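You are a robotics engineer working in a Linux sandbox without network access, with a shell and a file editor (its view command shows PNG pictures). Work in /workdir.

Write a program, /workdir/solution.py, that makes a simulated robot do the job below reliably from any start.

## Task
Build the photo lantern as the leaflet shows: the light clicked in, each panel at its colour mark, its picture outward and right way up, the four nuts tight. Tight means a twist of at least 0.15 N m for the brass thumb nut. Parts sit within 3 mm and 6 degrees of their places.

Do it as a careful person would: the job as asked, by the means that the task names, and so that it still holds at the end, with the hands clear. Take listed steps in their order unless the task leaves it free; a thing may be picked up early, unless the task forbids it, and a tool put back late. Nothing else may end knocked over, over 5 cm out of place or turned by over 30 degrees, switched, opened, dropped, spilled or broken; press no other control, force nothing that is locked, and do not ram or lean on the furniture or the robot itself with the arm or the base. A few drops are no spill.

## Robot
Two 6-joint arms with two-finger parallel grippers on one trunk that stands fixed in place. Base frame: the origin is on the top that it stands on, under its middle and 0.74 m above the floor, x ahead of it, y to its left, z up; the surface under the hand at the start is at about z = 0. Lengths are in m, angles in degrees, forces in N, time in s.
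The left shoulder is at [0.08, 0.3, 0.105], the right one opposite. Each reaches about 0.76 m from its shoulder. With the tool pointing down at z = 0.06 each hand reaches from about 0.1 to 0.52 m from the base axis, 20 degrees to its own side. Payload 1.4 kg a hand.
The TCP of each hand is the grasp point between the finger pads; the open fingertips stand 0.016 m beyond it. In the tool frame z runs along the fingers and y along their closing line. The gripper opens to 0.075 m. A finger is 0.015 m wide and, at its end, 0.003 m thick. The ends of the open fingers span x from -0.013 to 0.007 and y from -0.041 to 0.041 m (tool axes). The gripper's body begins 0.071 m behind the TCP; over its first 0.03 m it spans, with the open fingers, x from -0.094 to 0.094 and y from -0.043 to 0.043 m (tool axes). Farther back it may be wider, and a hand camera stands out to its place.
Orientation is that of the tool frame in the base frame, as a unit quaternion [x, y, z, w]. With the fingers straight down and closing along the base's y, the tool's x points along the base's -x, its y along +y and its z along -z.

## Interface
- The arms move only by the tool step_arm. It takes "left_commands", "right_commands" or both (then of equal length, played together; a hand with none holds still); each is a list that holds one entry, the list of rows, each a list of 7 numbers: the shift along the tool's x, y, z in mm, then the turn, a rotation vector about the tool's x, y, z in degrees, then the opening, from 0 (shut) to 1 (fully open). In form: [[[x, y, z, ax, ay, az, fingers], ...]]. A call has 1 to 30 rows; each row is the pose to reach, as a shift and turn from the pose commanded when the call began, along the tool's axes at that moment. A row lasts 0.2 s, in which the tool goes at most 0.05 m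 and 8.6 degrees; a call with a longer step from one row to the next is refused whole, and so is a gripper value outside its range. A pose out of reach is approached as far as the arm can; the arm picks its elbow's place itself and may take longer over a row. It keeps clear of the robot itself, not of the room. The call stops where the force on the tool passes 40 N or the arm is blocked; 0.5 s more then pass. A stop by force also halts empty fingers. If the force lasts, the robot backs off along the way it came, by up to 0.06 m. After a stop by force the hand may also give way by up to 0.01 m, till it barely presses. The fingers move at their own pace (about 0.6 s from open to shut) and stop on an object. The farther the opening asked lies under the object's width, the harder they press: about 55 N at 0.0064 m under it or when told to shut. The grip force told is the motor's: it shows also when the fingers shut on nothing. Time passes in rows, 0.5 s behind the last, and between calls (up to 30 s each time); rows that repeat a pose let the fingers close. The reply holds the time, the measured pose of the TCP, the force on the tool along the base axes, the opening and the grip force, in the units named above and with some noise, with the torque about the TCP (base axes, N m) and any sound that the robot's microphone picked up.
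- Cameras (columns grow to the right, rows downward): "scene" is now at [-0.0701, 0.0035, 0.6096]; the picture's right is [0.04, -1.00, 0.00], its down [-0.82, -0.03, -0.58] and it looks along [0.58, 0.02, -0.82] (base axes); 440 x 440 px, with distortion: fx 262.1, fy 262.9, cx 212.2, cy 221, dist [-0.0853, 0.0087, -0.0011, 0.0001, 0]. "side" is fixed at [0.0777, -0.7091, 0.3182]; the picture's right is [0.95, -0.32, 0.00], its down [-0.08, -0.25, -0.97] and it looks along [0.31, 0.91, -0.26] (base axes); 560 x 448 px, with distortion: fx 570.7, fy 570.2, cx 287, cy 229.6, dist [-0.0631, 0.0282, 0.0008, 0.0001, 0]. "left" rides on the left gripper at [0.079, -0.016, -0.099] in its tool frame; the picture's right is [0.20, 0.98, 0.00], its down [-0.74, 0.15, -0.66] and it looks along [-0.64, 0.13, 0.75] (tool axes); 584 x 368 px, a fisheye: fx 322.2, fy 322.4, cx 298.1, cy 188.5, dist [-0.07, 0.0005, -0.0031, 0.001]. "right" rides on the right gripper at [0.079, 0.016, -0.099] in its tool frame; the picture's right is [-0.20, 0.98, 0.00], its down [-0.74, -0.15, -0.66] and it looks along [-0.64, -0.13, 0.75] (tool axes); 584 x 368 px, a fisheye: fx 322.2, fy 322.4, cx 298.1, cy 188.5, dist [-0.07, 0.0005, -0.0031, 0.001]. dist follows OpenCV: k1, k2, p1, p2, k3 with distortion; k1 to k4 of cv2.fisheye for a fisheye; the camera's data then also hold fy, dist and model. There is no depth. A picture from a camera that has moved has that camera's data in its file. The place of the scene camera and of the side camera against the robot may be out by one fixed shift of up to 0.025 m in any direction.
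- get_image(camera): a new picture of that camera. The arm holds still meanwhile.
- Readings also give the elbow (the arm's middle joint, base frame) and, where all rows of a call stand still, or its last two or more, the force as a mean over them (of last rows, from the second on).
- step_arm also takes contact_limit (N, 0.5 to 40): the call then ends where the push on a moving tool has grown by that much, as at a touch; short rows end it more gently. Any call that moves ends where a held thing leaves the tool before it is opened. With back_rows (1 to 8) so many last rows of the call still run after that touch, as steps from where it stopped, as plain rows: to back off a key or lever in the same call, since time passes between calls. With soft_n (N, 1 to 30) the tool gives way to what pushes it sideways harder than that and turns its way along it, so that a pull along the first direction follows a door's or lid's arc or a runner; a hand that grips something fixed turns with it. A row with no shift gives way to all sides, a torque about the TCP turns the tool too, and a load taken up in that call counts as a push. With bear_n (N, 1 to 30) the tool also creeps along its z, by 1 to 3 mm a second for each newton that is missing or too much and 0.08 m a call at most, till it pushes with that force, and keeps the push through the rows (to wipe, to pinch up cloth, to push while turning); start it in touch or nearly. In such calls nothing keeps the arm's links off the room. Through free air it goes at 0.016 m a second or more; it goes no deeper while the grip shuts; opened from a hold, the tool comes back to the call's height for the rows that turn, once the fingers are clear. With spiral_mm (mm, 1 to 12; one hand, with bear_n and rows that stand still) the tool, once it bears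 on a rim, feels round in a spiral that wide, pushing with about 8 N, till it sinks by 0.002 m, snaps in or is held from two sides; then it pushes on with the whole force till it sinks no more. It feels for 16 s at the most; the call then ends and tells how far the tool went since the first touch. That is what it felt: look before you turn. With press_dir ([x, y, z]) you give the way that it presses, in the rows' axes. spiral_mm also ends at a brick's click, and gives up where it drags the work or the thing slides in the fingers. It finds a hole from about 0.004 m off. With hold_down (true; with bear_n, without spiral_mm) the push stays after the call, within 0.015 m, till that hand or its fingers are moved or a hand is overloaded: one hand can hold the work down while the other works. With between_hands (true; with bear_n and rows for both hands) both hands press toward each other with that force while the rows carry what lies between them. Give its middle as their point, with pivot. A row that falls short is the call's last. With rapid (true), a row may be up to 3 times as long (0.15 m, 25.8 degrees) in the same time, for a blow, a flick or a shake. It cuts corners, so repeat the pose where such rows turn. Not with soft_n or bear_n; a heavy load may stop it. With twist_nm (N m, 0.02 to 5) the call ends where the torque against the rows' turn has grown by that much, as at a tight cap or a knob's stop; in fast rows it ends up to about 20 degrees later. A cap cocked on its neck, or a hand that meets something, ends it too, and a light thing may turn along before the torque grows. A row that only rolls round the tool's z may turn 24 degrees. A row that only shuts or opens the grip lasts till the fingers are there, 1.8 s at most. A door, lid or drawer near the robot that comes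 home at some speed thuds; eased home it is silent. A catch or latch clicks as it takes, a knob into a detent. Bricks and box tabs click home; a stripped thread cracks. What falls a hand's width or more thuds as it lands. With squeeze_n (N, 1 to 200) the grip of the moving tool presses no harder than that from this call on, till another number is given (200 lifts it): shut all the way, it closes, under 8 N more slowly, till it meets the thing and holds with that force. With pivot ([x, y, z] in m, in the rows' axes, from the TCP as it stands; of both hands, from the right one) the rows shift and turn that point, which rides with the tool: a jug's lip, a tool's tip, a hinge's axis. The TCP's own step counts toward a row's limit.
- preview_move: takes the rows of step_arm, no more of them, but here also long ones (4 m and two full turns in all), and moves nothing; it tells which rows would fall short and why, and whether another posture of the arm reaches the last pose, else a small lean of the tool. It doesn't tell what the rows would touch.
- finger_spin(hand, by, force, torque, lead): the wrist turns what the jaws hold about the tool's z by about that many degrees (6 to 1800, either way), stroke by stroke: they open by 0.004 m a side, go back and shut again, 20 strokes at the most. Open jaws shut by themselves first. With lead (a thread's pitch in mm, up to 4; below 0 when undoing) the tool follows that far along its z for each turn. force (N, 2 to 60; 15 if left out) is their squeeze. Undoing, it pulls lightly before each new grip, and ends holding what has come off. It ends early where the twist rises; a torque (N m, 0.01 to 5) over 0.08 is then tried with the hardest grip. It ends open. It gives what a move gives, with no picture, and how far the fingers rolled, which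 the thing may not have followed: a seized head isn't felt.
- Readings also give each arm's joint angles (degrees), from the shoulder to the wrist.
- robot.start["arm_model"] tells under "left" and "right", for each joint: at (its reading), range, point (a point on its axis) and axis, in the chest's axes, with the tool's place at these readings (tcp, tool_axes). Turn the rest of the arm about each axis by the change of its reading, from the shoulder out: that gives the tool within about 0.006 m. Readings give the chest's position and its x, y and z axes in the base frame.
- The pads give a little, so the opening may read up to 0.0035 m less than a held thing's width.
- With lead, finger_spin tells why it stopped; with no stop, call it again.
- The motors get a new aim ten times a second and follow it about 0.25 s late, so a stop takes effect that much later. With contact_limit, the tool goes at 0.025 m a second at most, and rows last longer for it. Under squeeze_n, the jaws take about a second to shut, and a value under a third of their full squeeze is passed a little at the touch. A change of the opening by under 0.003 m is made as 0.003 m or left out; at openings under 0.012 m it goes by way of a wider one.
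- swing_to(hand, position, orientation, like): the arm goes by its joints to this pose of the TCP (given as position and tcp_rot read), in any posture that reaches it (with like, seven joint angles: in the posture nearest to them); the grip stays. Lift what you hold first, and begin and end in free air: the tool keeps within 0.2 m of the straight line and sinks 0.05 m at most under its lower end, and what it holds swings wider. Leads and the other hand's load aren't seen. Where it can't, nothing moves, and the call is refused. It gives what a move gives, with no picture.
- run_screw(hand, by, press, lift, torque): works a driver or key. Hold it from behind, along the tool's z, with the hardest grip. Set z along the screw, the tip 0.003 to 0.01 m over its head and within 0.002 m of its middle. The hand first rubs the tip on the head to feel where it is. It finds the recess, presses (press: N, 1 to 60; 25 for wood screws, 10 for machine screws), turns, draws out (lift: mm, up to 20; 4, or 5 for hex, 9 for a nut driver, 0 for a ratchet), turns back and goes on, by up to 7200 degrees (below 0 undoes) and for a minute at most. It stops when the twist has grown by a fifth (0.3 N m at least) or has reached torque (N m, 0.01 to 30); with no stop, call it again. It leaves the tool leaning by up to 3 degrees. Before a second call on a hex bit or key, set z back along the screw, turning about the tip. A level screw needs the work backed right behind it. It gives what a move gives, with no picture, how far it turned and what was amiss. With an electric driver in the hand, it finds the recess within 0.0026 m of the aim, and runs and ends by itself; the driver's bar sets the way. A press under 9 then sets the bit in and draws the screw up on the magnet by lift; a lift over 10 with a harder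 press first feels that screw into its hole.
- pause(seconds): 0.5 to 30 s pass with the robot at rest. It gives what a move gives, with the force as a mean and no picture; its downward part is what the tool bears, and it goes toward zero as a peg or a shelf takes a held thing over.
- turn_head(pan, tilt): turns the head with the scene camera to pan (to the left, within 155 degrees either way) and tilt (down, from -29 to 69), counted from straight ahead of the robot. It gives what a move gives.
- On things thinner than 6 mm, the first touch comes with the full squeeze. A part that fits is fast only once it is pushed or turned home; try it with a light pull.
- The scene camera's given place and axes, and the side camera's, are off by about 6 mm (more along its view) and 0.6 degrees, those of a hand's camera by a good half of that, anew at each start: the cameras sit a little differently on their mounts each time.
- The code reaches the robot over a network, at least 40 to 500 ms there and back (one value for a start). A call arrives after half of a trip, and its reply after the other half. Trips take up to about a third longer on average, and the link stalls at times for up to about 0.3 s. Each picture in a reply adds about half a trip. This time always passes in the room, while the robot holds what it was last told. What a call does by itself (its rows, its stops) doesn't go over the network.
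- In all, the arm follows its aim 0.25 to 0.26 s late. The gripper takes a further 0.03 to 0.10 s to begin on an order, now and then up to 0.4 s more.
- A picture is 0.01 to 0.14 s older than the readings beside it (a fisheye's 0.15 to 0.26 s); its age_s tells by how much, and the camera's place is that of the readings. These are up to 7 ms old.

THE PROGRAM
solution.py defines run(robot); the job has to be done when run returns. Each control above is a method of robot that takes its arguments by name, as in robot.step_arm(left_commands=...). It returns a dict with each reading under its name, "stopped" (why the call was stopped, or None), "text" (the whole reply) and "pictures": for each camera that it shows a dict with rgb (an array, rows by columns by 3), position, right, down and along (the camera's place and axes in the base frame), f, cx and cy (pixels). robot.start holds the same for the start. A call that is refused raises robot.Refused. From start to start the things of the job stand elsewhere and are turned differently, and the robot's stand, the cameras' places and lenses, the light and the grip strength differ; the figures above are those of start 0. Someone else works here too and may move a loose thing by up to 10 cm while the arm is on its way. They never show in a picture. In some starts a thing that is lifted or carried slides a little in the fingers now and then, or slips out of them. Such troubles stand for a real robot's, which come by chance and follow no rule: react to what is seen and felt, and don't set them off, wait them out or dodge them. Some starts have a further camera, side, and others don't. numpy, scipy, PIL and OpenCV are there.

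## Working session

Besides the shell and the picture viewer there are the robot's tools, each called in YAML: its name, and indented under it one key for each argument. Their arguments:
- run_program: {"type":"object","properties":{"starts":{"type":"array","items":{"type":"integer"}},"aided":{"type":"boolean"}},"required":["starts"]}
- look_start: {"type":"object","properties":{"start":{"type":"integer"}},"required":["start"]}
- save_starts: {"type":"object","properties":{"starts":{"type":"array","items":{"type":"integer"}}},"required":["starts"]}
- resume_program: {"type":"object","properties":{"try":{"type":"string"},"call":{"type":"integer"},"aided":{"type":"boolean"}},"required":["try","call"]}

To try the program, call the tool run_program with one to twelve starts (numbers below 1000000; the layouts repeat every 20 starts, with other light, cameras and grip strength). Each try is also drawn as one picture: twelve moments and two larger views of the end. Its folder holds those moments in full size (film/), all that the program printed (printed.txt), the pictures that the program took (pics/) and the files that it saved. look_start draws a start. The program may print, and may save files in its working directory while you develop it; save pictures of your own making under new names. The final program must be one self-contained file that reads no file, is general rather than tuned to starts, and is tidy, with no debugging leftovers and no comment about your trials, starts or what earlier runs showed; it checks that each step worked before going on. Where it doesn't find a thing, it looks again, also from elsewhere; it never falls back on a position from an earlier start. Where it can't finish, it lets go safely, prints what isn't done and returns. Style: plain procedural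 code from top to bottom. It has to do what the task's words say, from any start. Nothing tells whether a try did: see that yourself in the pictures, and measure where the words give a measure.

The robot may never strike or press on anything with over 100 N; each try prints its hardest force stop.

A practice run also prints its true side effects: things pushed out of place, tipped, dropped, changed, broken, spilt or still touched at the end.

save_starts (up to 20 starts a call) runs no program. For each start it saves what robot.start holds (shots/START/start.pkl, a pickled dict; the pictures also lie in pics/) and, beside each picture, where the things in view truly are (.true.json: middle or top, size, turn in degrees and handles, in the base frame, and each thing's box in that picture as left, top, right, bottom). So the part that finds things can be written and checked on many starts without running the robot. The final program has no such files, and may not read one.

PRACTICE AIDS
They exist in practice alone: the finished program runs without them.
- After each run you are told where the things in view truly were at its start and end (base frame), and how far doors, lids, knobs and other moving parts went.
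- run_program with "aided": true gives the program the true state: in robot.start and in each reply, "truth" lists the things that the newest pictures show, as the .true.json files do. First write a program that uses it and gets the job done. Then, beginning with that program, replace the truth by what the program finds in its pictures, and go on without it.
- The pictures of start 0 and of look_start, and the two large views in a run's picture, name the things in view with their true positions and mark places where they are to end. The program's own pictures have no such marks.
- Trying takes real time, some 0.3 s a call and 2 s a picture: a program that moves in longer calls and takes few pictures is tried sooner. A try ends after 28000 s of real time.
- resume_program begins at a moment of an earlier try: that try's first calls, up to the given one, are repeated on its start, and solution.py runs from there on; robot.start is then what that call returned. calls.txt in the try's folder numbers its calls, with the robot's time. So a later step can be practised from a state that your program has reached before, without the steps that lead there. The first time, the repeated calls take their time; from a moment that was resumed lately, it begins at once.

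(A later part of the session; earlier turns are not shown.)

```bash
cd /workdir && cat src/head.py src/geo.py src/fit.py src/shapes.py
```

```text
import numpy as np
import cv2
from scipy.optimize import least_squares
from scipy.spatial import ConvexHull
from scipy.spatial.transform import Rotation
# ---------------------------------------------------------------- poses and cameras

def rot(v):
    """Rotation matrix of a rotation vector in degrees."""
    return cv2.Rodrigues(np.radians(np.asarray(v, float)))[0]


def rvec(R):
    """Rotation vector, in degrees, of a rotation matrix or a pose."""
    R = R[:3, :3]
    twice_sine = np.array([R[2, 1] - R[1, 2], R[0, 2] - R[2, 0], R[1, 0] - R[0, 1]])
    size = np.sqrt(twice_sine @ twice_sine)
    if size < 1e-4 and R.trace() < 0:
        return np.degrees(cv2.Rodrigues(R)[0].ravel())
    return twice_sine * np.degrees(np.arctan2(size, R.trace() - 1)) / max(size, 1e-15)


def pose(p=(0, 0, 0), R=None):
    T = np.eye(4)
    T[:3, 3] = p
    if R is not None:
        T[:3, :3] = R[:3, :3]
    return T


def inv(T):
    return pose(-T[:3, :3].T @ T[:3, 3], T[:3, :3].T)


def turn(yaw):
    return rot((0, 0, yaw))


def nudge(x):
    """Pose of six numbers: a shift in mm and a rotation vector in degrees."""
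    return pose(x[:3], rot(x[3:6]))


def six(T):
    return np.r_[T[:3, 3], rvec(T)]


def carry(T, P):
    return np.asarray(P, float) @ T[:3, :3].T + T[:3, 3]


def unit(v):
    return v / (np.linalg.norm(v, axis=-1, keepdims=True) + 1e-12)


def wrap(angle, period=360.0):
    return (angle + period / 2) % period - period / 2


def stated_pose(pic):
    axes = np.array([pic["right"], pic["down"], pic["along"]], float).T
    return pose(np.array(pic["position"]) * 1000, Rotation.from_matrix(axes).as_matrix())


def project(pic, X):
    """Pixels of points given in the camera's frame."""
    k = pic["dist"]
    if pic["model"] == "fisheye":
        r = np.hypot(X[..., 0], X[..., 1]) + 1e-9
        t = np.minimum(np.arctan2(r, X[..., 2]), 1.5)
        t2 = t * t
        s = t * (1 + t2 * (k[0] + t2 * (k[1] + t2 * (k[2] + t2 * k[3])))) / r
        x, y = X[..., 0] * s, X[..., 1] * s
    else:
        z = np.maximum(X[..., 2], 1e-3)
        a, b = X[..., 0] / z, X[..., 1] / z
        r2 = np.minimum(a * a + b * b, 3.0)
        s = 1 + r2 * (k[0] + r2 * (k[1] + r2 * k[4]))
        x = a * s + 2 * k[2] * a * b + k[3] * (r2 + 2 * a * a)
        y = b * s + k[2] * (r2 + 2 * b * b) + 2 * k[3] * a * b
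    return np.stack([pic["cx"] + pic["f"] * x, pic["cy"] + pic["fy"] * y], -1)


def rays(pic, uv):
    """Unit rays, in the camera's frame, through pixels."""
    K = np.array([[pic["f"], 0, pic["cx"]], [0, pic["fy"], pic["cy"]], [0, 0, 1.0]])
    undistort = cv2.fisheye.undistortPoints if pic["model"] == "fisheye" else cv2.undistortPoints
    flat = undistort(np.array(uv, float).reshape(-1, 1, 2), K, np.array(pic["dist"], float))[:, 0]
    return unit(np.c_[flat, np.ones(len(flat))])


def sample(image, uv):
    """Image values at an array (rows, columns, 2) of pixels."""
    uv = np.clip(uv, -50, 5000).astype(np.float32)
    return cv2.remap(image, uv[..., 0], uv[..., 1], cv2.INTER_LINEAR, borderMode=cv2.BORDER_REPLICATE)


# ---------------------------------------------------------------- shapes and edge fitting

# Expected change of colour (brightness, red against blue, green) from outside to inside an edge.
ANY, BRIGHT, DARK = (0, 0, 0), (1, 0, 0), (-1, 0, 0)
WARM, COOL = (0.6, 0.8, 0), (-0.6, -0.8, 0)
# An edge may count only where it lies on the far or on the near side of its body.
BOTH, FAR, NEAR = 0, 1, -1
GAMMA = 2.0
TINTS = {"red": (-0.2, 0.4, -0.9), "green": (0, -0.6, 0.8), "blue": (0, -1, 0), "yellow": (0.4, 0.7, 0.6)}


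def new_shape():
    """Edge pieces (middle, half length, way inward, tint, side), barrels, convex solids and points on them."""
    return {"edges": np.zeros((0, 13)), "barrels": [], "solids": [], "points": np.zeros((0, 3))}


def add_line(shape, a, b, inward=(0, 0, 0), tint=ANY, step=5.0, side=BOTH, margin=0.7):
    a, b = np.array(a, float), np.array(b, float)
    along = unit(b - a)
    length = np.linalg.norm(b - a) - 2 * margin
    n = max(1, round(length / step))
    rows = [[*(a + along * (margin + length * (k + 0.5) / n)), *(along * length / n / 2), *inward, *tint, side]
            for k in range(n)]
    shape["edges"] = np.vstack([shape["edges"], rows])


def add_outline(shape, corners, z, tint=ANY, step=5.0, side=BOTH):
    """A level outline whose corners run anticlockwise."""
    for a, b in zip(corners, np.roll(corners, -1, 0)):
        inward = unit(np.array([a[1] - b[1], b[0] - a[0], 0.0]))
        add_line(shape, (*a, z), (*b, z), inward, tint, step, side)


def add_circle(shape, x, y, z, r, tint=ANY, n=20, side=BOTH):
    a = np.arange(n) * 2 * np.pi / n
    out = np.c_[np.cos(a), np.sin(a), 0 * a]
    along = np.c_[-np.sin(a), np.cos(a), 0 * a] * r * min(np.pi / n, 0.15)
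    rows = np.c_[(x, y, z) + r * out, along, -out, np.tile((*tint, side), (n, 1))]
    shape["edges"] = np.vstack([shape["edges"], rows])


def add_solid(shape, corners):
    corners = np.array(corners, float)
    hull = ConvexHull(corners)
    shape["solids"].append(hull.equations[np.unique(hull.equations.round(4), axis=0, return_index=True)[1]])
    points = [corners[hull.vertices]]
    for a, b in {tuple(sorted(face[[k - 1, k]])) for face in hull.simplices for k in range(3)}:
        length = np.linalg.norm(corners[a] - corners[b])
        if length < 160:
            points.append(np.linspace(corners[a], corners[b], int(length / 5) + 2))
    points = np.vstack(points)
    points = points[np.unique((points / 4).round(), axis=0, return_index=True)[1]]
    shape["points"] = np.vstack([shape["points"], corners[hull.vertices], points])
    shape["centre"] = (shape["points"].min(0) + shape["points"].max(0)) / 2
    shape["radius"] = np.linalg.norm(shape["points"] - shape["centre"], axis=1).max()


def add_block(shape, corners, z0, z1):
    add_solid(shape, [(*c, z) for c in corners for z in (z0, z1)])


def add_barrel(shape, x, y, z0, z1, r, tint=ANY, thin=False):
    """An upright cylinder; a thin one is measured by both its sides at once."""
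    shape["barrels"].append((x, y, z0, z1, r, tint, thin))
    add_block(shape, ring(x, y, r, 8 if thin else 16), z0, z1)


def add_box(shape, corners, z0, z1, tint=ANY, step=6.0):
    """A block whose edges count wherever they make its silhouette."""
    low, high = (np.c_[corners, np.full(4, z)] for z in (z0, z1))
    for face in [low, high] + [np.array([low[k - 1], low[k], high[k], high[k - 1]]) for k in range(4)]:
        for k in range(4):
            add_line(shape, face[k - 1], face[k], unit(face[k - 2] - face[k - 1]), tint, step, FAR)
    add_block(shape, corners, z0, z1)


def ring(x, y, r, n=16):
    a = np.arange(n) * 2 * np.pi / n
    return np.c_[x + r * np.cos(a), y + r * np.sin(a)]


def rect(x, y, dx, dy):
    return np.array([(x + dx, y + dy), (x - dx, y + dy), (x - dx, y - dy), (x + dx, y - dy)], float)


def pieces(shape, eye):
    """All edge pieces as seen from eye, each with its half width if it is a thin barrel."""
    E = shape["edges"]
    E = E[((eye - E[:, :3]) * E[:, 6:9]).sum(1) * E[:, 12] >= 0]
    rows = [np.c_[E[:, :12], np.zeros(len(E))]]
    for x, y, z0, z1, r, tint, thin in shape["barrels"]:
        d = max(np.hypot(eye[0] - x, eye[1] - y), r * 1.01)
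        toward = np.array([eye[0] - x, eye[1] - y, 0]) / d
        side = np.array([-toward[1], toward[0], 0])
        n = max(1, round((z1 - z0 - 1.4) / 4))
        half = (z1 - z0 - 1.4) / n / 2
        for k in range(n):
            middle = np.array([x, y, z0 + 0.7 + half * (2 * k + 1)])
            if thin:
                rows.append([[*middle, 0, 0, half, *side, *tint, r]])
                continue
            for sign in (1, -1):
                out = toward * r / d + sign * side * np.sqrt(1 - (r / d) ** 2)
                rows.append([[*(middle + r * out), 0, 0, half, *-out, *tint, 0]])
    return np.vstack(rows)


def hidden(points, blockers, margin=0.0, skip=0.0):
    """Which points (camera frame) lie behind a solid of the (shape, pose in the camera) blockers."""
    out = np.zeros(len(points), bool)
    far = np.linalg.norm(points, axis=1)
    for shape, T in blockers:
        eye = inv(T)[:3, 3]
        ways = (points / far[:, None]) @ T[:3, :3]
        for planes in shape["solids"]:
            height = planes[:, :3] @ eye + planes[:, 3] - margin
            slope = ways @ planes[:, :3].T
            cut = -height / np.where(np.abs(slope) < 1e-9, 1e-9, slope)
            enter = np.where(slope <= -1e-9, cut, 0).max(1)
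            leave = np.where(slope > -1e-9, cut, 1e9).min(1)
            out |= (enter < leave) & (enter < far - skip)
    return out


def in_picture(pic, uv, border=4):
    rows, columns = pic["rgb"].shape[:2]
    inside = (uv[:, 0] > border) & (uv[:, 0] < columns - 1 - border)
    inside &= (uv[:, 1] > border) & (uv[:, 1] < rows - 1 - border)
    return inside & (np.hypot(uv[:, 0] - pic["cx"], uv[:, 1] - pic["cy"]) < 315)


def visible_pieces(pic, shape, T, blockers):
    E = pieces(shape, inv(T)[:3, 3])
    X = carry(T, E[:, :3])
    keep = in_picture(pic, project(pic, X)) & (X[:, 2] > 10)
    E, X = E[keep], X[keep]
    thin = E[:, 12] > 0
    keep = ~hidden(X, blockers, margin=1.2, skip=4.0)
    keep[~thin] &= ~hidden(X[~thin], [(shape, T)], margin=-0.15)
    keep[thin] &= ~hidden(X[thin], [(shape, T)], margin=-0.15, skip=14.0)
    return E[keep]


def colours(pic):
    """The picture's light as brightness, red against blue, and green against both."""
    if "colours" not in pic:
        mix = np.array([[0.58, 0.58, 0.58], [0.9, 0, -0.9], [-0.55, 1.1, -0.55]], np.float32)
        pic["colours"] = cv2.transform((pic["rgb"].astype(np.float32) / 255) ** GAMMA, mix)
    return pic["colours"]


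def contrast_gain(light):
    """Scales a step of light at this brightness so that shade and full light count alike."""
    level = (np.maximum(light, 0) / 1.74 + 0.002) ** (1 / GAMMA)
    return 255 / GAMMA * level ** (1 - GAMMA) * 150 / (444 * level + 50)


def piece_geometry(pic, E, T):
    """Pixel, half length, inward normal and half width of each piece in the picture."""
    uv = project(pic, carry(T, E[:, :3]))
    along = project(pic, carry(T, E[:, :3] + E[:, 3:6])) - uv
    normal = unit(along)[:, ::-1] * (1, -1)
    inward = ((project(pic, carry(T, E[:, :3] + E[:, 6:9] * 0.5)) - uv) * normal).sum(1) * 2
    normal[inward < 0] *= -1
    return uv, along, normal, np.abs(inward) * E[:, 12]


def edge_profiles(pic, E, T, reach):
    """How strong an edge each piece finds at every half pixel along its normal."""
    uv, along, normal, width = piece_geometry(pic, E, T)
    offsets = np.arange(-2 * reach, 2 * reach + 1) * 0.5
    kernel = np.arange(-5, 6) * np.exp(-np.arange(-5, 6) ** 2 / 5.0)
    kernel = (kernel / np.abs(kernel).sum() * 2).astype(np.float32)[None]
    wide = np.arange(-2 * reach - 5, 2 * reach + 6) * 0.5

    def strength(rows, shift, sign):
        line = uv[rows, None] + normal[rows, None] * (wide[None] + shift[:, None])[..., None]
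        profile = sum(sample(colours(pic), line + along[rows, None] * k) for k in (-0.8, -0.4, 0, 0.4, 0.8)) / 5
        slope = cv2.filter2D(profile, -1, kernel)[:, 5:-5] * sign
        tint = E[rows, None, 9:12]
        value = np.where(tint.any(2), np.maximum((slope * tint).sum(2), 0), np.linalg.norm(slope, axis=2))
        return value * contrast_gain(profile[..., 0].mean(1, keepdims=True))

    out = strength(np.arange(len(E)), -width, 1)
    thin = np.nonzero(width > 0)[0]
    if len(thin):
        out[thin] = np.sqrt(out[thin] * strength(thin, width[thin], -1))
    return uv, normal, offsets, out


def find_edges(pic, E, T, reach):
    """For each piece: the edge's pixel, its normal, and how far it can be trusted (0 to 1)."""
    uv, normal, offsets, g = edge_profiles(pic, E, T, reach)
    left, middle, right = g[:, :-2], g[:, 1:-1], g[:, 2:]
    score = np.where((middle > left) & (middle >= right), middle / (middle + 25), 0)
    score *= np.exp(-0.7 * (offsets[1:-1] / reach) ** 2)
    best = score.argmax(1)
    rows = np.arange(len(E))
    a, b, c = left[rows, best], middle[rows, best], right[rows, best]
    shift = offsets[best + 1] + 0.25 * (a - c) / np.minimum(a - 2 * b + c, -1e-6)
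    trust = np.clip((b - 4) / 12, 0, 1) * (score[rows, best] > 0)
    return uv + normal * np.where(trust > 0, shift, 0)[:, None], normal, trust


def edge_maps(pic, blur):
    """Edge strength (0 to 1) across eight directions, spread over blur pixels."""
    key = ("maps", blur)
    if key not in pic:
        if "slopes" not in pic:
            image = cv2.GaussianBlur(colours(pic), (0, 0), 1.0)
            scale = contrast_gain(cv2.blur(image[..., 0], (9, 9)))[..., None] / 3
            dx, dy = cv2.Sobel(image, -1, 1, 0) * scale, cv2.Sobel(image, -1, 0, 1) * scale
            size = np.sqrt((dx * dx + dy * dy).sum(2))
            way = 0.5 * np.arctan2(2 * (dx * dy).sum(2), (dx * dx - dy * dy).sum(2))
            size = np.maximum(size - 4, 0)
            pic["slopes"] = [size / (size + 15) * np.cos(way - k * np.pi / 8) ** 8 for k in range(8)]
        pic[key] = np.array([cv2.GaussianBlur(m, (0, 0), blur) - 0.7 * cv2.GaussianBlur(m, (0, 0), 2 * blur + 3)
                             for m in pic["slopes"]], np.float32)
    return pic[key]


def search(views, x, sigma, tries=1500):
    """The parameters near x at which the shapes lie best on the pictures' edges, found by sampling."""
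    n = len(x)
    parts = []
    for pic, shape, place, blockers in views:
        E = visible_pieces(pic, shape, place(x), blockers)
        if len(E):
            E = E[:: len(E) // 260 + 1]
            uv, _, normal, _ = piece_geometry(pic, E, place(x))
            moves = np.array([(project(pic, carry(place(x + d * 0.1), E[:, :3])) - uv) * 10
                              for d in np.diag(sigma)], np.float32)
            way = np.round(np.arctan2(normal[:, 1], normal[:, 0]) * 8 / np.pi).astype(int) % 8
            parts.append((pic, uv.astype(np.float32), moves, way))
    if not parts:
        return x
    reach = max(np.sqrt((m ** 2).sum((0, 2)).mean()) for _, _, m, _ in parts)
    chance = np.random.default_rng(0)
    seeds = np.zeros((1, n))
    spread = 1.1
    for blur in [b for b in (6.0, 3.0) if reach > 2 * b] + [1.5, 1.0]:
        draws = chance.standard_normal((tries, n)) * spread * chance.uniform(0.3, 1.2, (tries, 1))
        guesses = np.vstack([seeds, seeds[chance.integers(len(seeds), size=tries)] + draws]).astype(np.float32)
        score = -0.002 * (guesses ** 2).sum(1) / blur
        for pic, uv, moves, way in parts:
            maps = edge_maps(pic, blur)
            at = uv + np.tensordot(guesses, moves, 1) + 0.5
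            column = np.clip(at[..., 0], 0, maps.shape[2] - 1).astype(int)
            row = np.clip(at[..., 1], 0, maps.shape[1] - 1).astype(int)
            score += maps[way, row, column].sum(1) / sum(len(p[1]) for p in parts)
        seeds = guesses[np.argsort(-score)[:12]]
        spread = min(spread * 0.6, 1.2 * blur / reach)
    return x + seeds[0] * sigma


def fit(views, sigma, start=None, reaches=(4, 3, 2), wide=False):
    """Fits parameters x, each expected within its sigma of zero, so that shapes lie on edges.

    A view is (picture, shape, place, blockers), where place(x) is the shape's pose in the camera.
    Returns x, its covariance, the share of edge pieces found and their number."""
    sigma = np.array(sigma, float)
    x = np.zeros(len(sigma)) if start is None else np.array(start, float)
    if wide:
        x = search(views, x, sigma)
    prior = np.diag(sigma ** -2.0)
    stiffness, share, count = prior, 0.0, 0
    for reach in reaches:
        marks = []
        for pic, shape, place, blockers in views:
            E = visible_pieces(pic, shape, place(x), blockers)
            if len(E):
                marks.append((pic, E[:, :3], place, *find_edges(pic, E, place(x), reach)))
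        if not marks:
            break
        trust = np.concatenate([m[5] for m in marks])

        def misses(y):
            return np.concatenate([((project(pic, carry(place(y), P)) - uv) * normal).sum(1)
                                   for pic, P, place, uv, normal, _ in marks])

        first = misses(x)
        slope = np.array([(misses(x + d * 0.01) - first) / (d.sum() * 0.01) for d in np.diag(sigma)]).T
        step = np.zeros(len(x))
        for scale in np.geomspace(reach / 2, max(0.45, reach / 5), 6):
            weight = trust / (1 + ((first + slope @ step) / scale) ** 2) ** 2 / 0.7 ** 2
            stiffness = slope.T @ (slope * weight[:, None]) + prior
            step = -np.linalg.solve(stiffness, slope.T @ (weight * first) + prior @ x)
        x = x + step
        found = (np.abs(first + slope @ step) < 0.9) & (trust > 0.15)
        share, count = found.mean(), int(found.sum())
    return x, np.linalg.inv(stiffness), share, count


# ---------------------------------------------------------------- the kit and the gripper

# The kit's frame has its origin on the table under the middle of the base, and x toward the leaflet.
SIDES = {"green": 0, "blue": 90, "red": 180, "yellow": 270}
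RODS = rect(0, 0, 45, 45)
PINS = rect(93, 185, 31, 35)
STANDS = rect(60.5, -206, 33, 54)
MAT_TOP, FLOOR, BASE_TOP, RING_TOP, ROD_TOP = 10.0, 22.0, 25.3, 29.25, 126.0
POST_HEIGHT, PANEL_HEIGHT, NUT_HEIGHT, ROOF_PLATE = 91.0, 87.7, 17.0, 5.0
# A finger from its tip back: z, x of its sloping edge, y of its pad and y of its back.
FINGER_PROFILE = np.array([(14.7, -5.5, -0.15, 2.8), (0.5, -18.7, 0, 5.3), (-12.5, -30.4, 0.75, 7.65),
                           (-29.5, -46.1, 1.85, 14.75), (-44.5, -60, 2.8, 21)])
FINGER_FRONT = 5.5


def board_shape():
    shape = new_shape()
    add_outline(shape, rect(22.2, 0, 132.7, 317.5), MAT_TOP, DARK, 15)
    add_outline(shape, rect(0, 0, 67.9, 67.9), 17.9, DARK, 7, FAR)
    add_outline(shape, rect(0, 0, 67.9, 67.9), MAT_TOP, DARK, 7, NEAR)
    add_block(shape, rect(0, 0, 67.9, 67.9), MAT_TOP, 17.9)
    add_block(shape, rect(22, 0, 135, 320), 0, MAT_TOP - 0.3)
    for x, y in STANDS:
        add_block(shape, rect(x, y, 8, 30), MAT_TOP, 24)
    for x, y in PINS:
        add_block(shape, rect(x, y, 2, 2), MAT_TOP, 28)
    return shape


def room_shape(feet):
    """The table, the space that the leaflet takes behind the board, and the robot's own feet."""
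    shape = new_shape()
    add_block(shape, rect(0, 0, 900, 900), -30, -0.5)
    add_solid(shape, [(x, y, z) for x, z in ((174, 0), (310, 300), (480, 0)) for y in (-300, 300)])
    for (x, y, _), height in zip(feet, (130, 130, 600)):
        add_block(shape, ring(x, y, 58, 8), 0, height)
    return shape


def base_shape():
    shape = new_shape()
    for colour, yaw in SIDES.items():
        add_outline(shape, rect(55.4, 0, 5.45, 23.9) @ turn(yaw)[:2, :2].T, 26.3, TINTS[colour])
    add_outline(shape, rect(0, 0, 59.55, 59.55), BASE_TOP, WARM, 7, FAR)
    add_block(shape, rect(0, 0, 59.55, 59.55), MAT_TOP, BASE_TOP - 0.5)
    add_circle(shape, 0, 0, RING_TOP, 26.15, COOL, 24, FAR)
    add_circle(shape, 0, 0, BASE_TOP, 26.15, COOL, 24, NEAR)
    add_circle(shape, 0, 0, RING_TOP, 22.2, WARM, 24, NEAR)
    add_circle(shape, 0, 0, BASE_TOP, 22.2, WARM, 24, FAR)
    for x, y in RODS:
        add_barrel(shape, x, y, BASE_TOP, 112, 2, thin=True)
        add_barrel(shape, x, y, 112, ROD_TOP - 1, 2, thin=True)
    return shape


def light_shape():
    """Like every part, it has its origin in the middle of its foot."""
    shape = new_shape()
    add_circle(shape, 0, 0, 17, 21.85, BRIGHT, 28)
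    add_circle(shape, 0, 0, 0, 21.85, ANY, 28)
    add_barrel(shape, 0, 0, 0, 17, 21.85)
    add_circle(shape, 0, 0, 22.8, 18.3, BRIGHT, 24)
    add_block(shape, ring(0, 0, 18.3), 17, 22.8)
    return shape


def post_shape():
    shape = new_shape()
    quarter = np.array([(10.05, 2.15), (10.05, 10.05), (2.15, 10.05), (2.15, 6.15), (-2.15, 6.15), (-2.15, 10.05)])
    for yaw in (0, 90, 180, 270):
        R = turn(yaw)
        corners = quarter @ R[:2, :2].T
        for k, (a, b) in enumerate(zip(corners, corners[1:])):
            inward = unit(np.array([a[1] - b[1], b[0] - a[0], 0]))
            add_line(shape, (*a, POST_HEIGHT), (*b, POST_HEIGHT), inward, ANY, 3)
            if k < 2:
                add_line(shape, (*a, 0), (*b, 0), (0, 0, 1), ANY, 3)
        add_line(shape, R @ (10.05, 10.05, 0), R @ (10.05, 10.05, POST_HEIGHT), R @ (-0.7, -0.7, 0), ANY, 7)
        for y in (2.15, -2.15):
            add_line(shape, R @ (10.05, y, 0), R @ (10.05, y, POST_HEIGHT), R @ (0, -np.sign(y), 0), ANY, 9)
    add_circle(shape, 0, 0, POST_HEIGHT, 2.8, DARK, 8)
    add_block(shape, rect(0, 0, 10.05, 10.05), 0, POST_HEIGHT)
    return shape


def panel_shape():
    """Its picture faces along x."""
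    shape = new_shape()
    add_box(shape, rect(0, 0, 1.45, 38.4), 0, PANEL_HEIGHT, ANY, 5)
    return shape


def roof_shape():
    shape = new_shape()
    add_box(shape, rect(0, 0, 59.7, 59.7), 0, ROOF_PLATE, ANY, 8)
    for x, y in RODS:
        add_circle(shape, x, y, ROOF_PLATE, 3.3, ANY, 10)
    add_outline(shape, rect(0, 0, 29, 29), ROOF_PLATE, ANY, 10)
    add_solid(shape, [(*c, ROOF_PLATE) for c in rect(0, 0, 28.5, 28.5)] + [(*c, 15) for c in rect(0, 0, 5, 5)])
    for z, r, side in ((36.1, 6.9, BOTH), (33.2, 9.95, BOTH), (23.3, 9.95, NEAR)):
        add_circle(shape, 0, 0, z, r, ANY, 12, side)
    add_barrel(shape, 0, 0, 23.3, 33.2, 9.95)
    add_block(shape, ring(0, 0, 6.5, 8), 15, 36)
    return shape


def nut_shape():
    shape = new_shape()
    for z, r in ((NUT_HEIGHT, 11.45), (7.1, 11.45), (0, 6.0)):
        add_circle(shape, 0, 0, z, r, ANY, 24 if r > 10 else 14)
    for z in (0, NUT_HEIGHT):
        add_circle(shape, 0, 0, z, 2.7, DARK, 8)
    add_barrel(shape, 0, 0, 7.1, NUT_HEIGHT, 11.45)
    add_barrel(shape, 0, 0, 0, 7.1, 6.0)
    return shape


def open_fingers_shape(gap):
    """The silhouettes of both fingers, as a hand's own camera sees them when they are open."""
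    shape = new_shape()
    for side in (1, -1):
        inner = [(x, side * (gap / 2 + pad), z) for z, x, pad, _ in FINGER_PROFILE[:4]]
        outer = [(FINGER_FRONT, side * (gap / 2 + back), z) for z, _, _, back in FINGER_PROFILE]
        for chain_of_points, way in ((inner, side), (outer, -side)):
            for a, b in zip(chain_of_points, chain_of_points[1:]):
                add_line(shape, a, b, (0, way, 0), ANY, 3.5)
        tip = (FINGER_FRONT, inner[0][1], inner[0][2])
        add_line(shape, tip, inner[0], (0, 0, -1), ANY, 3)
        add_line(shape, tip, outer[0], (0, 0, -1))
    return shape


def finger_shape(side):
    """In the tool's axes, with its pad at y = 0."""
    shape = new_shape()
    rows = [*FINGER_PROFILE, (-50, -94, 3, 24), (-62, -94, 3, 25)]
    for part in (rows[:3], rows[2:5], rows[4:]):
        add_solid(shape, [(x, side * y, z) for z, far, pad, back in part
                          for x in (FINGER_FRONT, far) for y in (pad, back)])
    return shape


def wrist_shape():
    shape = new_shape()
    add_block(shape, rect(-44, 0, 50, 43), -87, -61)
    add_block(shape, ring(-44, 0, 32, 8), -200, -87)
    return shape


def camera_shape(y):
    shape = new_shape()
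    add_solid(shape, [(x, y * k + dy, z) for x, k in ((-15, 0), (75, 1)) for dy in (-8, 8) for z in (-121, -108)])
    add_solid(shape, [(x, y + dy, z) for x, z in ((63, -113), (85, -93), (106, -113), (85, -134)) for dy in (-18, 18)])
    return shape


def joint_shape():
    """A ball that holds a joint's motor or a length of the forearm."""
    shape = new_shape()
    add_solid(shape, [(*c, z) for z, r in ((-48, 20), (-20, 50), (20, 50), (48, 20)) for c in ring(0, 0, r, 8)])
    shape["points"] = shape["points"][::6]
    return shape
```

```bash
cd /workdir && cat src/arm.py src/est.py src/plan.py
```

```text
# ---------------------------------------------------------------- the arms

HANDS = ("left", "right")
JOINTS = [0, 1, 3, 4, 5, 6]
# For each joint: its play and its lag from friction (degrees), the give of its link (degrees per N m)
# and the stiffness of its drive (N m per degree).
BACKLASH = np.array([0.13, 0.02, 0.01, 0.01, 0.06, 0.02])
FRICTION = np.array([0.2, 0.3, 0.2, 0.22, 0.22, 0.22])
FLEX = np.array([0, 0.06, 0.14, 0.1, 0.54, 0.49])
STIFFNESS = np.array([1.3, 1.3, 1.3, 0.14, 0.14, 0.14])
OPEN = 75.0

arms = {}
link = {}


class Failed(Exception):
    """A step that could not be done."""


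def other(hand):
    return "left" if hand == "right" else "right"


def read_pose(reply, hand):
    return pose(np.array(reply[hand + "_position"]) * 1000, Rotation.from_quat(reply[hand + "_tcp_rot"]).as_matrix())


def set_up_arms(robot):
    link["robot"] = robot
    link["heard"] = ""
    start = robot.start
    for hand in HANDS:
        model = start["arm_model"][hand]
        home = pose(read_pose(start, hand)[:3, 3], Rotation.from_matrix(np.array(model["tool_axes"]).T).as_matrix())
        at = np.array(model["at"])[JOINTS]
        arms[hand] = {
            "at": at, "home": home, "limits": np.array(model["range"])[JOINTS],
            "points": (np.array(model["point"])[JOINTS] - model["tcp"]) * 1000 + home[:3, 3],
            "axes": unit(np.array(model["axis"])[JOINTS]),
            "mount": inv(home) @ stated_pose(start["pictures"][hand]), "seen_from": home,
            "q": at.copy(), "aim": at.copy(), "goal": at.copy(), "slack": at.copy(), "sag": np.zeros(6),
            "jaws": OPEN, "gap": start[hand + "_opening"] * 1000}


def chain(hand, q):
    """The tool's pose in the robot's frame at joint angles q, with the joints' points and axes."""
    arm = arms[hand]
    R, shift, points, axes = np.eye(3), np.zeros(3), [], []
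    for point, axis, spin in zip(arm["points"], arm["axes"], arm["axes"] * np.radians(q - arm["at"])[:, None]):
        points.append(R @ point + shift)
        axes.append(R @ axis)
        R = R @ cv2.Rodrigues(spin)[0]
        shift = points[-1] - R @ point
    return pose(shift, R) @ arm["home"], np.array(points), np.array(axes)


def jacobian(hand, q, tip=(0, 0, 0)):
    """Shift of a point of the tool (mm) and its turn (degrees) for each degree of each joint."""
    T, points, axes = chain(hand, q)
    return np.vstack([np.radians(np.cross(axes, carry(T, tip) - points)).T, axes.T])


def difference(T, now):
    return np.r_[T[:3, 3] - now[:3, 3], rvec(T[:3, :3] @ now[:3, :3].T)]


def solve(hand, forward, T, q):
    """Joint angles near q at which forward(q) is T, and their margin to the joints' ends."""
    q = np.array(q, float)
    weight = np.array([1, 1, 1, 3, 3, 3])
    for _ in range(25):
        miss = difference(T, forward(q)) * weight
        if np.abs(miss).max() < 0.01:
            limits = arms[hand]["limits"]
            return q, np.minimum(q - limits[:, 0], limits[:, 1] - q).min()
        J = jacobian(hand, q) * weight[:, None]
        step = np.linalg.solve(J.T @ J + 1e-3 * np.eye(6), J.T @ miss)
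        q += step * min(1, 25 / np.abs(step).max())
    return q, -180.0


def note_joints(hand, q):
    """Takes in joint readings; behind each, the link stays put until its play is used up."""
    arms[hand]["q"] = q
    arms[hand]["slack"] = np.clip(arms[hand]["slack"], q - BACKLASH, q + BACKLASH)


def note_reply(reply):
    """Blends the rounded readings of the tool's pose and of the joints."""
    weight = np.array([14, 14, 14, 28, 28, 28])
    for hand in HANDS:
        q = np.array(reply[hand + "_joint angles"])[JOINTS]
        J = jacobian(hand, q) * weight[:, None]
        miss = difference(read_pose(reply, hand), chain(hand, q)[0]) * weight
        note_joints(hand, q + np.linalg.solve(J.T @ J + 25 ** 2 * np.eye(6), J.T @ miss))
        arms[hand]["gap"] = reply[hand + "_opening"] * 1000
        arms[hand]["force"] = np.array(reply[hand + "_contact_force"])
        arms[hand]["torque"] = np.array(reply[hand + "_ft_torque"])
    link["heard"] += reply["text"]
    return reply


def play(hand, aims, jaws=None, **options):
    """Sends joint aims as rows, with one opening (mm) or one for each row; tells why it stopped, if so."""
    arm = arms[hand]
    jaws = np.broadcast_to(arm["jaws"] if jaws is None else jaws, len(aims))
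    for first in range(0, len(aims), 30):
        part = aims[first:first + 30]
        back = inv(chain(hand, arm["aim"])[0])
        rows = [[*map(float, six(back @ chain(hand, q)[0])), float(np.clip(gap / OPEN, 0, 1))]
                for q, gap in zip(part, jaws[first:])]
        reply = link["robot"].step_arm(**{hand + "_commands": [rows]}, **options)
        held_back = arm["aim"] - arm["q"]
        held_back -= np.clip(held_back, -3 * FRICTION, 3 * FRICTION)
        for q in part[:-1]:
            note_joints(hand, np.clip(arm["q"], q - held_back - FRICTION, q - held_back + FRICTION))
        note_reply(reply)
        arm["aim"], arm["jaws"] = np.array(part[-1]), jaws[first + len(part) - 1]
        log_reply(hand, reply)  #DBG
        if reply["stopped"] or "out of reach" in reply["text"]:
            arm["aim"], arm["goal"] = arm["q"].copy(), arm["q"].copy()
            return reply["stopped"] or "out of reach"
    return None


def in_rows(hand, start, aims, shift=40.0, spin=7.5):
    """The aims, with others put between them wherever a step is too long for one row."""
    rows, before = [], chain(hand, start)[0]
    for q in aims:
        after = chain(hand, q)[0]
        step = difference(after, before)
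        n = int(max(np.linalg.norm(step[:3]) / shift, np.linalg.norm(step[3:]) / spin)) + 1
        rows += list(np.linspace(start, q, n + 1)[1:])
        start, before = q, after
    return rows


def follow(hand, path, jaws=None, **options):
    """Takes the joints along a path, leading each by what friction and load hold it back."""
    arm = arms[hand]
    last = arm["goal"]
    lead = np.clip(arm["aim"] - last - arm["sag"], -FRICTION, FRICTION)
    aims = []
    for q in path:
        lead = np.clip(lead + 2 * (q - last), -FRICTION, FRICTION)
        aims.append(np.clip(q + lead + arm["sag"], arm["limits"][:, 0] + 0.3, arm["limits"][:, 1] - 0.3))
        last = q
    arm["goal"] = np.array(path[-1])
    return play(hand, in_rows(hand, arm["aim"], aims), jaws, **options)


def learn_sag(hand):
    """After a move through free air: what the joints still lack is put down to the load."""
    arm = arms[hand]
    arm["sag"] += 0.6 * np.clip(arm["goal"] - arm["q"], -1, 1)


def set_jaws(hand, gap, **options):
    play(hand, [arms[hand]["aim"]] * 3, gap, **options)


# ---------------------------------------------------------------- what is known of arms and things

# One Gaussian holds the kit's place, each arm's errors and every part's pose, six numbers to a block.
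belief = {"x": np.zeros(0), "P": np.zeros((0, 0)), "blocks": {}}
things = {}
FINGERS, WRIST, JOINT = {1: finger_shape(1), -1: finger_shape(-1)}, wrist_shape(), joint_shape()
CAMERAS = {"left": camera_shape(-17), "right": camera_shape(17)}
DRIFT = np.array([0.4, 0.4, 0.4, 0.12, 0.12, 0.12])


def reset_block(name, sigma):
    """Gives a block (a new one if need be) the value zero and this spread or covariance."""
    if name not in belief["blocks"]:
        n = len(belief["x"])
        belief["blocks"][name] = slice(n, n + 6)
        belief["x"] = np.pad(belief["x"], (0, 6))
        belief["P"] = np.pad(belief["P"], (0, 6))
    block = belief["blocks"][name]
    belief["x"][block] = 0
    belief["P"][block, :] = 0
    belief["P"][:, block] = 0
    loosen(name, sigma)


def loosen(name, sigma):
    block = belief["blocks"][name]
    belief["P"][block, block] += np.diag(np.square(sigma)) if np.ndim(sigma) == 1 else sigma


def value(name, x=None):
    return (belief["x"] if x is None else x)[belief["blocks"][name]]


def spread(name):
    return np.sqrt(np.diag(belief["P"])[belief["blocks"][name]])


def set_up_belief(kit):
    link["kit"] = kit
    reset_block("kit", (15, 15, 0.5, 0.1, 0.1, 2))
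    for hand in HANDS:
        reset_block(hand + " mount", (4, 3, 5, 0.3, 0.3, 0.3))
        reset_block(hand + " joints", (0.7, 0.7, 0.7, 3.5, 3, 3))
        reset_block(hand + " foot", (3, 3, 3, 0.4, 0.8, 0.4))
        reset_block(hand + " drift", DRIFT)


def from_robot(x=None):
    """The robot's frame, seen from the kit's."""
    return inv(link["kit"] @ nudge(value("kit", x)))


def tool_at(hand, q, x=None):
    """Where the tool truly is, in the kit's frame, when the joints read q."""
    arm = arms[hand]
    T, points, axes = chain(hand, q)
    centres = np.array([(points[1] + points[2]) / 2, (points[2] + points[3]) / 2, points[4], carry(T, (0, 0, -100))])
    weights = np.array([1.2, 1.0, 0.6, 0.8]) * 9.81e-3
    load = np.zeros(6)
    for j in range(1, 6):
        lever = weights[min(j - 1, 3):] @ (centres[min(j - 1, 3):] - points[j])
        load[j] = axes[j, 1] * lever[0] - axes[j, 0] * lever[1]
    offsets = value(hand + " joints", x)
    true = chain(hand, q + offsets + arm["slack"] - arm["q"] + FLEX * load)[0]
    true[:3, 3] += arm["home"][:3, 3] - chain(hand, arm["at"] + offsets)[0][:3, 3]
    return nudge(value(hand + " foot", x)) @ from_robot(x) @ true @ nudge(value(hand + " drift", x))


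def tool(hand, x=None):
    return tool_at(hand, arms[hand]["q"], x)


def mount_of(hand, x=None):
    mount, error = arms[hand]["mount"], value(hand + " mount", x)
    return pose(mount[:3, 3] + error[:3], rot(error[3:]) @ mount[:3, :3])


def put(name, T, sigma, hand=None, shape=None, middle=None):
    """Sets a thing's pose: in the kit's frame, or in the frame of the tool that holds it."""
    thing = things.setdefault(name, {"middle": np.zeros(3)})
    thing.update(pose=T, hand=hand)
    if shape is not None:
        thing["shape"] = shape
    if middle is not None:
        thing["middle"] = np.array(middle, float)
    reset_block(name, sigma)


def in_holder(name, x=None):
    thing = things[name]
    return thing["pose"] @ pose(thing["middle"]) @ nudge(value(name, x)) @ pose(-thing["middle"])


def place_of(name, x=None):
    hand = things[name]["hand"]
    return tool(hand, x) @ in_holder(name, x) if hand else in_holder(name, x)


def in_camera(hand, name, x=None):
    if things[name]["hand"] == hand:
        return inv(mount_of(hand, x)) @ in_holder(name, x)
    return inv(tool(hand, x) @ mount_of(hand, x)) @ place_of(name, x)


def arm_parts(hand, q, gap):
    """The shapes and poses of an arm's fingers, wrist, camera, last joints and forearm."""
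    T = tool_at(hand, q)
    joints = carry(from_robot(), chain(hand, q)[1])
    balls = [joints[4], joints[3], (2 * joints[3] + joints[2]) / 3, (joints[3] + 2 * joints[2]) / 3]
    parts = [(CAMERAS[hand], T), (WRIST, T)] + [(FINGERS[s], T @ pose((0, s * gap / 2, 0))) for s in (1, -1)]
    return parts + [(JOINT, pose(ball)) for ball in balls]


def blockers_for(hand, q=None):
    """Everything that can stand in the way of a hand's camera, by name, posed in that camera."""
    q = arms[hand]["q"] if q is None else q
    T = tool_at(hand, q)
    parts = arm_parts(hand, q, arms[hand]["gap"])[1:4]
    parts += arm_parts(other(hand), arms[other(hand)]["q"], arms[other(hand)]["gap"])
    parts = dict(enumerate(parts))
    for name, thing in things.items():
        parts[name] = (thing["shape"], T @ in_holder(name) if thing["hand"] == hand else place_of(name))
    back = inv(T @ mount_of(hand))
    return {name: (shape, back @ T) for name, (shape, T) in parts.items()}


def all_but(parts, *names):
    return [part for name, part in parts.items() if name not in names]


def look(hand):
    """A picture of a hand's camera; the unmodelled part of the arm's error fades with the way gone."""
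    pic = dict(link["robot"].get_image(camera=hand)["pictures"][hand], hand=hand)
    arm = arms[hand]
    now = stated_pose(pic) @ inv(arm["mount"])
    note_joints(hand, solve(hand, lambda q: chain(hand, q)[0], now, arm["q"])[0])
    gone = difference(now, arm["seen_from"])
    arm["seen_from"] = now
    keep = np.exp(-0.05 - np.linalg.norm(gone[:3]) / 150 - np.linalg.norm(gone[3:]) / 50)
    block = belief["blocks"][hand + " drift"]
    belief["x"][block] *= keep
    belief["P"][block, :] *= keep
    belief["P"][:, block] *= keep
    loosen(hand + " drift", DRIFT * np.sqrt(1 - keep ** 2))
    log_pic(pic)  #DBG
    return pic


def linearise(measure, names):
    """The slope of measure(x) over the named blocks."""
    x = belief["x"]
    first = measure(x)
    H = np.zeros((len(first), len(x)))
    for name in names:
        for k in range(len(x))[belief["blocks"][name]]:
            moved = x.copy()
            moved[k] += 0.01
            H[:, k] = (measure(moved) - first) / 0.01
    return H


def condition(H, S, change, after):
    """Takes in that a measure with slope H and covariance S is now known to differ by change, within after."""
    gain = belief["P"] @ H.T @ np.linalg.inv(S)
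    belief["x"] = belief["x"] + gain @ change
    P = belief["P"] - gain @ (S - after) @ gain.T
    belief["P"] = (P + P.T) / 2


def blocks_between(hand, name):
    names = [hand + " mount", name]
    holder = things[name]["hand"]
    if holder != hand:
        names += ["kit"] + [h + part for h in (hand, holder) if h for part in (" joints", " foot", " drift")]
    return names


def sight(pic, name, least=0.5, fewest=12):
    """Fits a thing to a hand's picture and, where enough of its edges are found, takes that in.

    Returns the share of its edges found, 0 if it isn't there, and None if it is out of view."""
    hand, thing = pic["hand"], things[name]
    middle = pose(thing["middle"])
    T = in_camera(hand, name) @ middle
    blockers = all_but(blockers_for(hand), name)
    if len(visible_pieces(pic, thing["shape"], T @ inv(middle), blockers)) < fewest * 1.5:
        return None
    H = linearise(lambda x: six(inv(T) @ in_camera(hand, name, x) @ middle), blocks_between(hand, name))
    S = H @ belief["P"] @ H.T + np.diag([0.1, 0.1, 0.1, 0.08, 0.08, 0.08]) ** 2
    L = np.linalg.cholesky(S)
    view = (pic, thing["shape"], lambda z: T @ nudge(L @ z) @ inv(middle), blockers)
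    z, cov, share, count = fit([view], np.ones(6), wide=True)
    good = share >= least and count >= fewest and z @ z < 45
    log_sight(pic, name, view, z, L, share, count, good)  #DBG
    if not good:
        return 0.0
    condition(H, S, L @ z, L @ cov @ L.T)
    return share


def observe(hand, *names):
    """Takes a picture, finds the camera's place from the base and the board, and then sights the named things."""
    pic = look(hand)
    for name in ("base", "board"):
        sight(pic, name)
    return [sight(pic, name) for name in names]


# ---------------------------------------------------------------- reach, clearance and routes

def facing(yaw, lean=0.0, spin=0.0):
    """Fingers leaning from straight down toward the bearing yaw, then turned by spin about themselves."""
    return turn(yaw) @ rot((0, -lean, 0)) @ turn(spin) @ rot((0, 180, 0))


def lifted(T, height):
    return pose((0, 0, height)) @ T


def foot_of(hand):
    return carry(from_robot(), arms[hand]["points"][0])


def bearing(hand, point):
    """Bearing of a point of the kit's frame from an arm's foot."""
    way = np.array(point[:2]) - foot_of(hand)[:2]
    return np.degrees(np.arctan2(way[1], way[0]))


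def reach(hand, T, near=None):
    """Joint readings that put the tool at T, and their margin to the joints' ends."""
    plain = inv(from_robot()) @ T
    if near is None:
        way = carry(plain, (-44, 0, -170)) - arms[hand]["points"][0]
        ahead = np.degrees(np.arctan2(way[1], way[0]))
        spin = wrap(np.degrees(np.arctan2(-plain[0, 1], plain[1, 1])) - ahead)
        near, margin = solve(hand, lambda q: chain(hand, q)[0], plain, (-ahead, 15, 85, 60, 90, spin))
        if margin < -12:
            return near, margin
    return solve(hand, lambda q: tool_at(hand, q), T, near)


def need(hand, T, near=None):
    q, margin = reach(hand, T, arms[hand]["goal"] if near is None else near)
    if margin < 0:
        raise Failed("a pose is out of the %s arm's reach" % hand)
    return q


def obstacles(hand, but=()):
    """All that an arm can run into, by name: the things that it doesn't hold, and the other arm."""
    parts = {name: (thing["shape"], place_of(name)) for name, thing in things.items()
             if thing["hand"] != hand and name not in but}
    parts.update(enumerate(arm_parts(other(hand), arms[other(hand)]["q"], arms[other(hand)]["jaws"])))
    return parts


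def distance(points, shape):
    return min((points @ planes[:, :3].T + planes[:, 3]).max(1).min() for planes in shape["solids"])


def clearance(hand, q, gap, around, close=(), load=True):
    """How far the arm and its load stay from the obstacles, up to 30 mm; those it works on count as 7 mm farther."""
    moving = arm_parts(hand, q, gap)
    moving += [(thing["shape"], moving[0][1] @ in_holder(name))
               for name, thing in things.items() if load and thing["hand"] == hand]
    centres = np.array([carry(T, shape["centre"]) for shape, T in moving])
    radii = np.array([shape["radius"] for shape, _ in moving])
    least = 30.0
    for name, (shape, T) in around.items():
        back = inv(T)
        extra = 7 if name in close else -12 if isinstance(name, int) else 0
        local = carry(back, centres)
        bounds = np.min([(local @ planes[:, :3].T + planes[:, 3]).max(1) for planes in shape["solids"]], 0) - radii
        for k in np.nonzero(bounds + extra < least)[0]:
            part, between = moving[k][0], back @ moving[k][1]
            least = min(least, extra + distance(carry(between, part["points"]), shape),
                        extra + distance(carry(inv(between), shape["points"]), part))
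    return least


def joint_path(hand, q0, q1):
    ends = difference(chain(hand, q1)[0], chain(hand, q0)[0])
    n = int(max(np.linalg.norm(ends[:3]) / 26, np.linalg.norm(ends[3:]) / 6.5, np.abs(q1 - q0).max() / 6)) + 1
    return list(np.linspace(q0, q1, n + 1)[1:])


def straight_path(hand, T, step=12.0, start=None):
    q = arms[hand]["goal"] if start is None else start
    T0 = tool_at(hand, q)
    way = difference(T, T0)
    n = int(max(np.linalg.norm(way[:3]) / step, np.linalg.norm(way[3:]) / 6)) + 1
    path = []
    for k in range(1, n + 1):
        q = need(hand, pose(T0[:3, 3] + way[:3] * k / n, rot(way[3:] * k / n) @ T0[:3, :3]), q)
        path.append(q)
    return path


def glide(hand, T, step=12.0, jaws=None, **options):
    """To T in a straight line, by so many mm a row."""
    return follow(hand, straight_path(hand, T, step), jaws, **options)


def rest_joints(hand):
    foot = foot_of(hand)
    return reach(hand, pose((foot[0] + 235, foot[1], 250), facing(0, 28)))[0]


def raised(hand, q):
    """Postures above q, leaning as far forward as the wrist needs for their height."""
    T = tool_at(hand, q)
    ahead = turn(bearing(hand, T[:3, 3]))
    found = []
    for height in (30, 75, 130):
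        for lean in (0, 10, 22, 36):
            R = ahead @ rot((0, -lean, 0)) @ ahead.T @ T[:3, :3]
            above, margin = reach(hand, pose(T[:3, 3] + (0, 0, height), R), q)
            if margin > 1:
                found.append(above)
                break
    return found


def route(hand, goal, gap):
    """The shortest way to the joint angles goal, by a few postures between, that keeps clear of everything."""
    around = obstacles(hand)
    starts, ends = [arms[hand]["goal"], *raised(hand, arms[hand]["goal"])], [goal, *raised(hand, goal)]
    nodes = starts + ends + [rest_joints(hand)]
    last, rest = len(starts), len(nodes) - 1
    limits = [(tool_at(hand, q)[:3, 3], clearance(hand, q, gap, around) - 1.5) for q in (starts[0], goal)]
    slack = {}

    def slack_of(a, b):
        if (a, b) not in slack:
            slack[a, b] = 0.0
            n = 2 * len(joint_path(hand, nodes[a], nodes[b]))
            for q in np.linspace(nodes[a], nodes[b], n + 1)[1:]:
                point = tool_at(hand, q)[:3, 3]
                wanted = min(18, *(room + 0.12 * np.linalg.norm(point - end) for end, room in limits))
                slack[a, b] = min(slack[a, b], clearance(hand, q, gap, around) - wanted)
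                if slack[a, b] < -8:
                    break
        return slack[a, b]

    ways = [list(dict.fromkeys([0, a, *middle, b, last])) for a in range(last) for b in range(last, rest)
            for middle in ((), (rest,))]
    ways.sort(key=lambda way: sum(np.linalg.norm(nodes[a] - nodes[b]) + 4 for a, b in zip(way, way[1:])))
    for least in (0, -3, -6):
        for way in ways:
            if all(slack_of(a, b) >= least for a, b in zip(way, way[1:])):
                log("   route", hand, way, least)  #DBG
                return [q for a, b in zip(way, way[1:]) for q in joint_path(hand, nodes[a], nodes[b]) + [nodes[b]]]
    raise Failed("the %s arm found no free way" % hand)


def travel(hand, goal, jaws=None):
    """Through free air to a pose or to joint angles."""
    if np.ndim(goal) == 2:
        goal = need(hand, goal, reach(hand, goal)[0])
    gap = max(arms[hand]["gap"], arms[hand]["jaws"] if jaws is None else jaws)
    stopped = follow(hand, route(hand, goal, gap), jaws)
    if not stopped:
        learn_sag(hand)
    return stopped


def rest(hand):
    if np.abs(arms[hand]["goal"] - rest_joints(hand)).max() > 3:
        travel(hand, rest_joints(hand))


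def view_pose(hand, target, R, distance, below=14.0):
    """Tool pose with the axes R whose camera sees target at this distance, so many degrees clear of its axis."""
    way = rot((below, 0, 0)) @ (0, 0, 1)
    return pose(np.array(target, float) - R @ carry(mount_of(hand), way * distance), R)


def go_and_watch(hand, target, names, distances=(150, 190, 240), avoid=None):
    """Takes an empty hand to where its camera sees most of the named things near the point target."""
    pic = link["robot"].start["pictures"][hand]
    arms[hand]["gap"] = OPEN
    around = obstacles(hand)
    best = (0.0, None)
    for yaw in bearing(hand, target) + np.array([0, 35, -35, 70, -70]):
        for lean in (0, 14, 28, 42):
            for distance in distances:
                T = view_pose(hand, target, facing(yaw, lean), distance, 12)
                q, margin = reach(hand, T)
                if margin < 2 or clearance(hand, q, OPEN, around) < 16:
                    continue
                parts = blockers_for(hand, q)
                score = (150 / distance) ** 2
                for name in names:
                    shape, place = parts[name]
                    points = carry(place, visible_pieces(pic, shape, place, all_but(parts, name))[:, :3])
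                    off = np.linalg.norm(carry(T @ mount_of(hand), points) - target, axis=1)
                    score *= (0.5 + (1 / (1 + (off / 40) ** 2)).sum()) ** (1.5 / len(names))
                if avoid is not None:
                    score *= 1.02 - abs(unit(carry(T, mount_of(hand)[:3, 3]) - target) @ unit(avoid - target)) ** 4
                if score > best[0]:
                    best = (score, q, yaw, lean, distance)
                break
    log("   watch", hand, names, best[0], best[2:])  #DBG
    if best[1] is None:
        return False
    travel(hand, best[1], OPEN)
    return True
```

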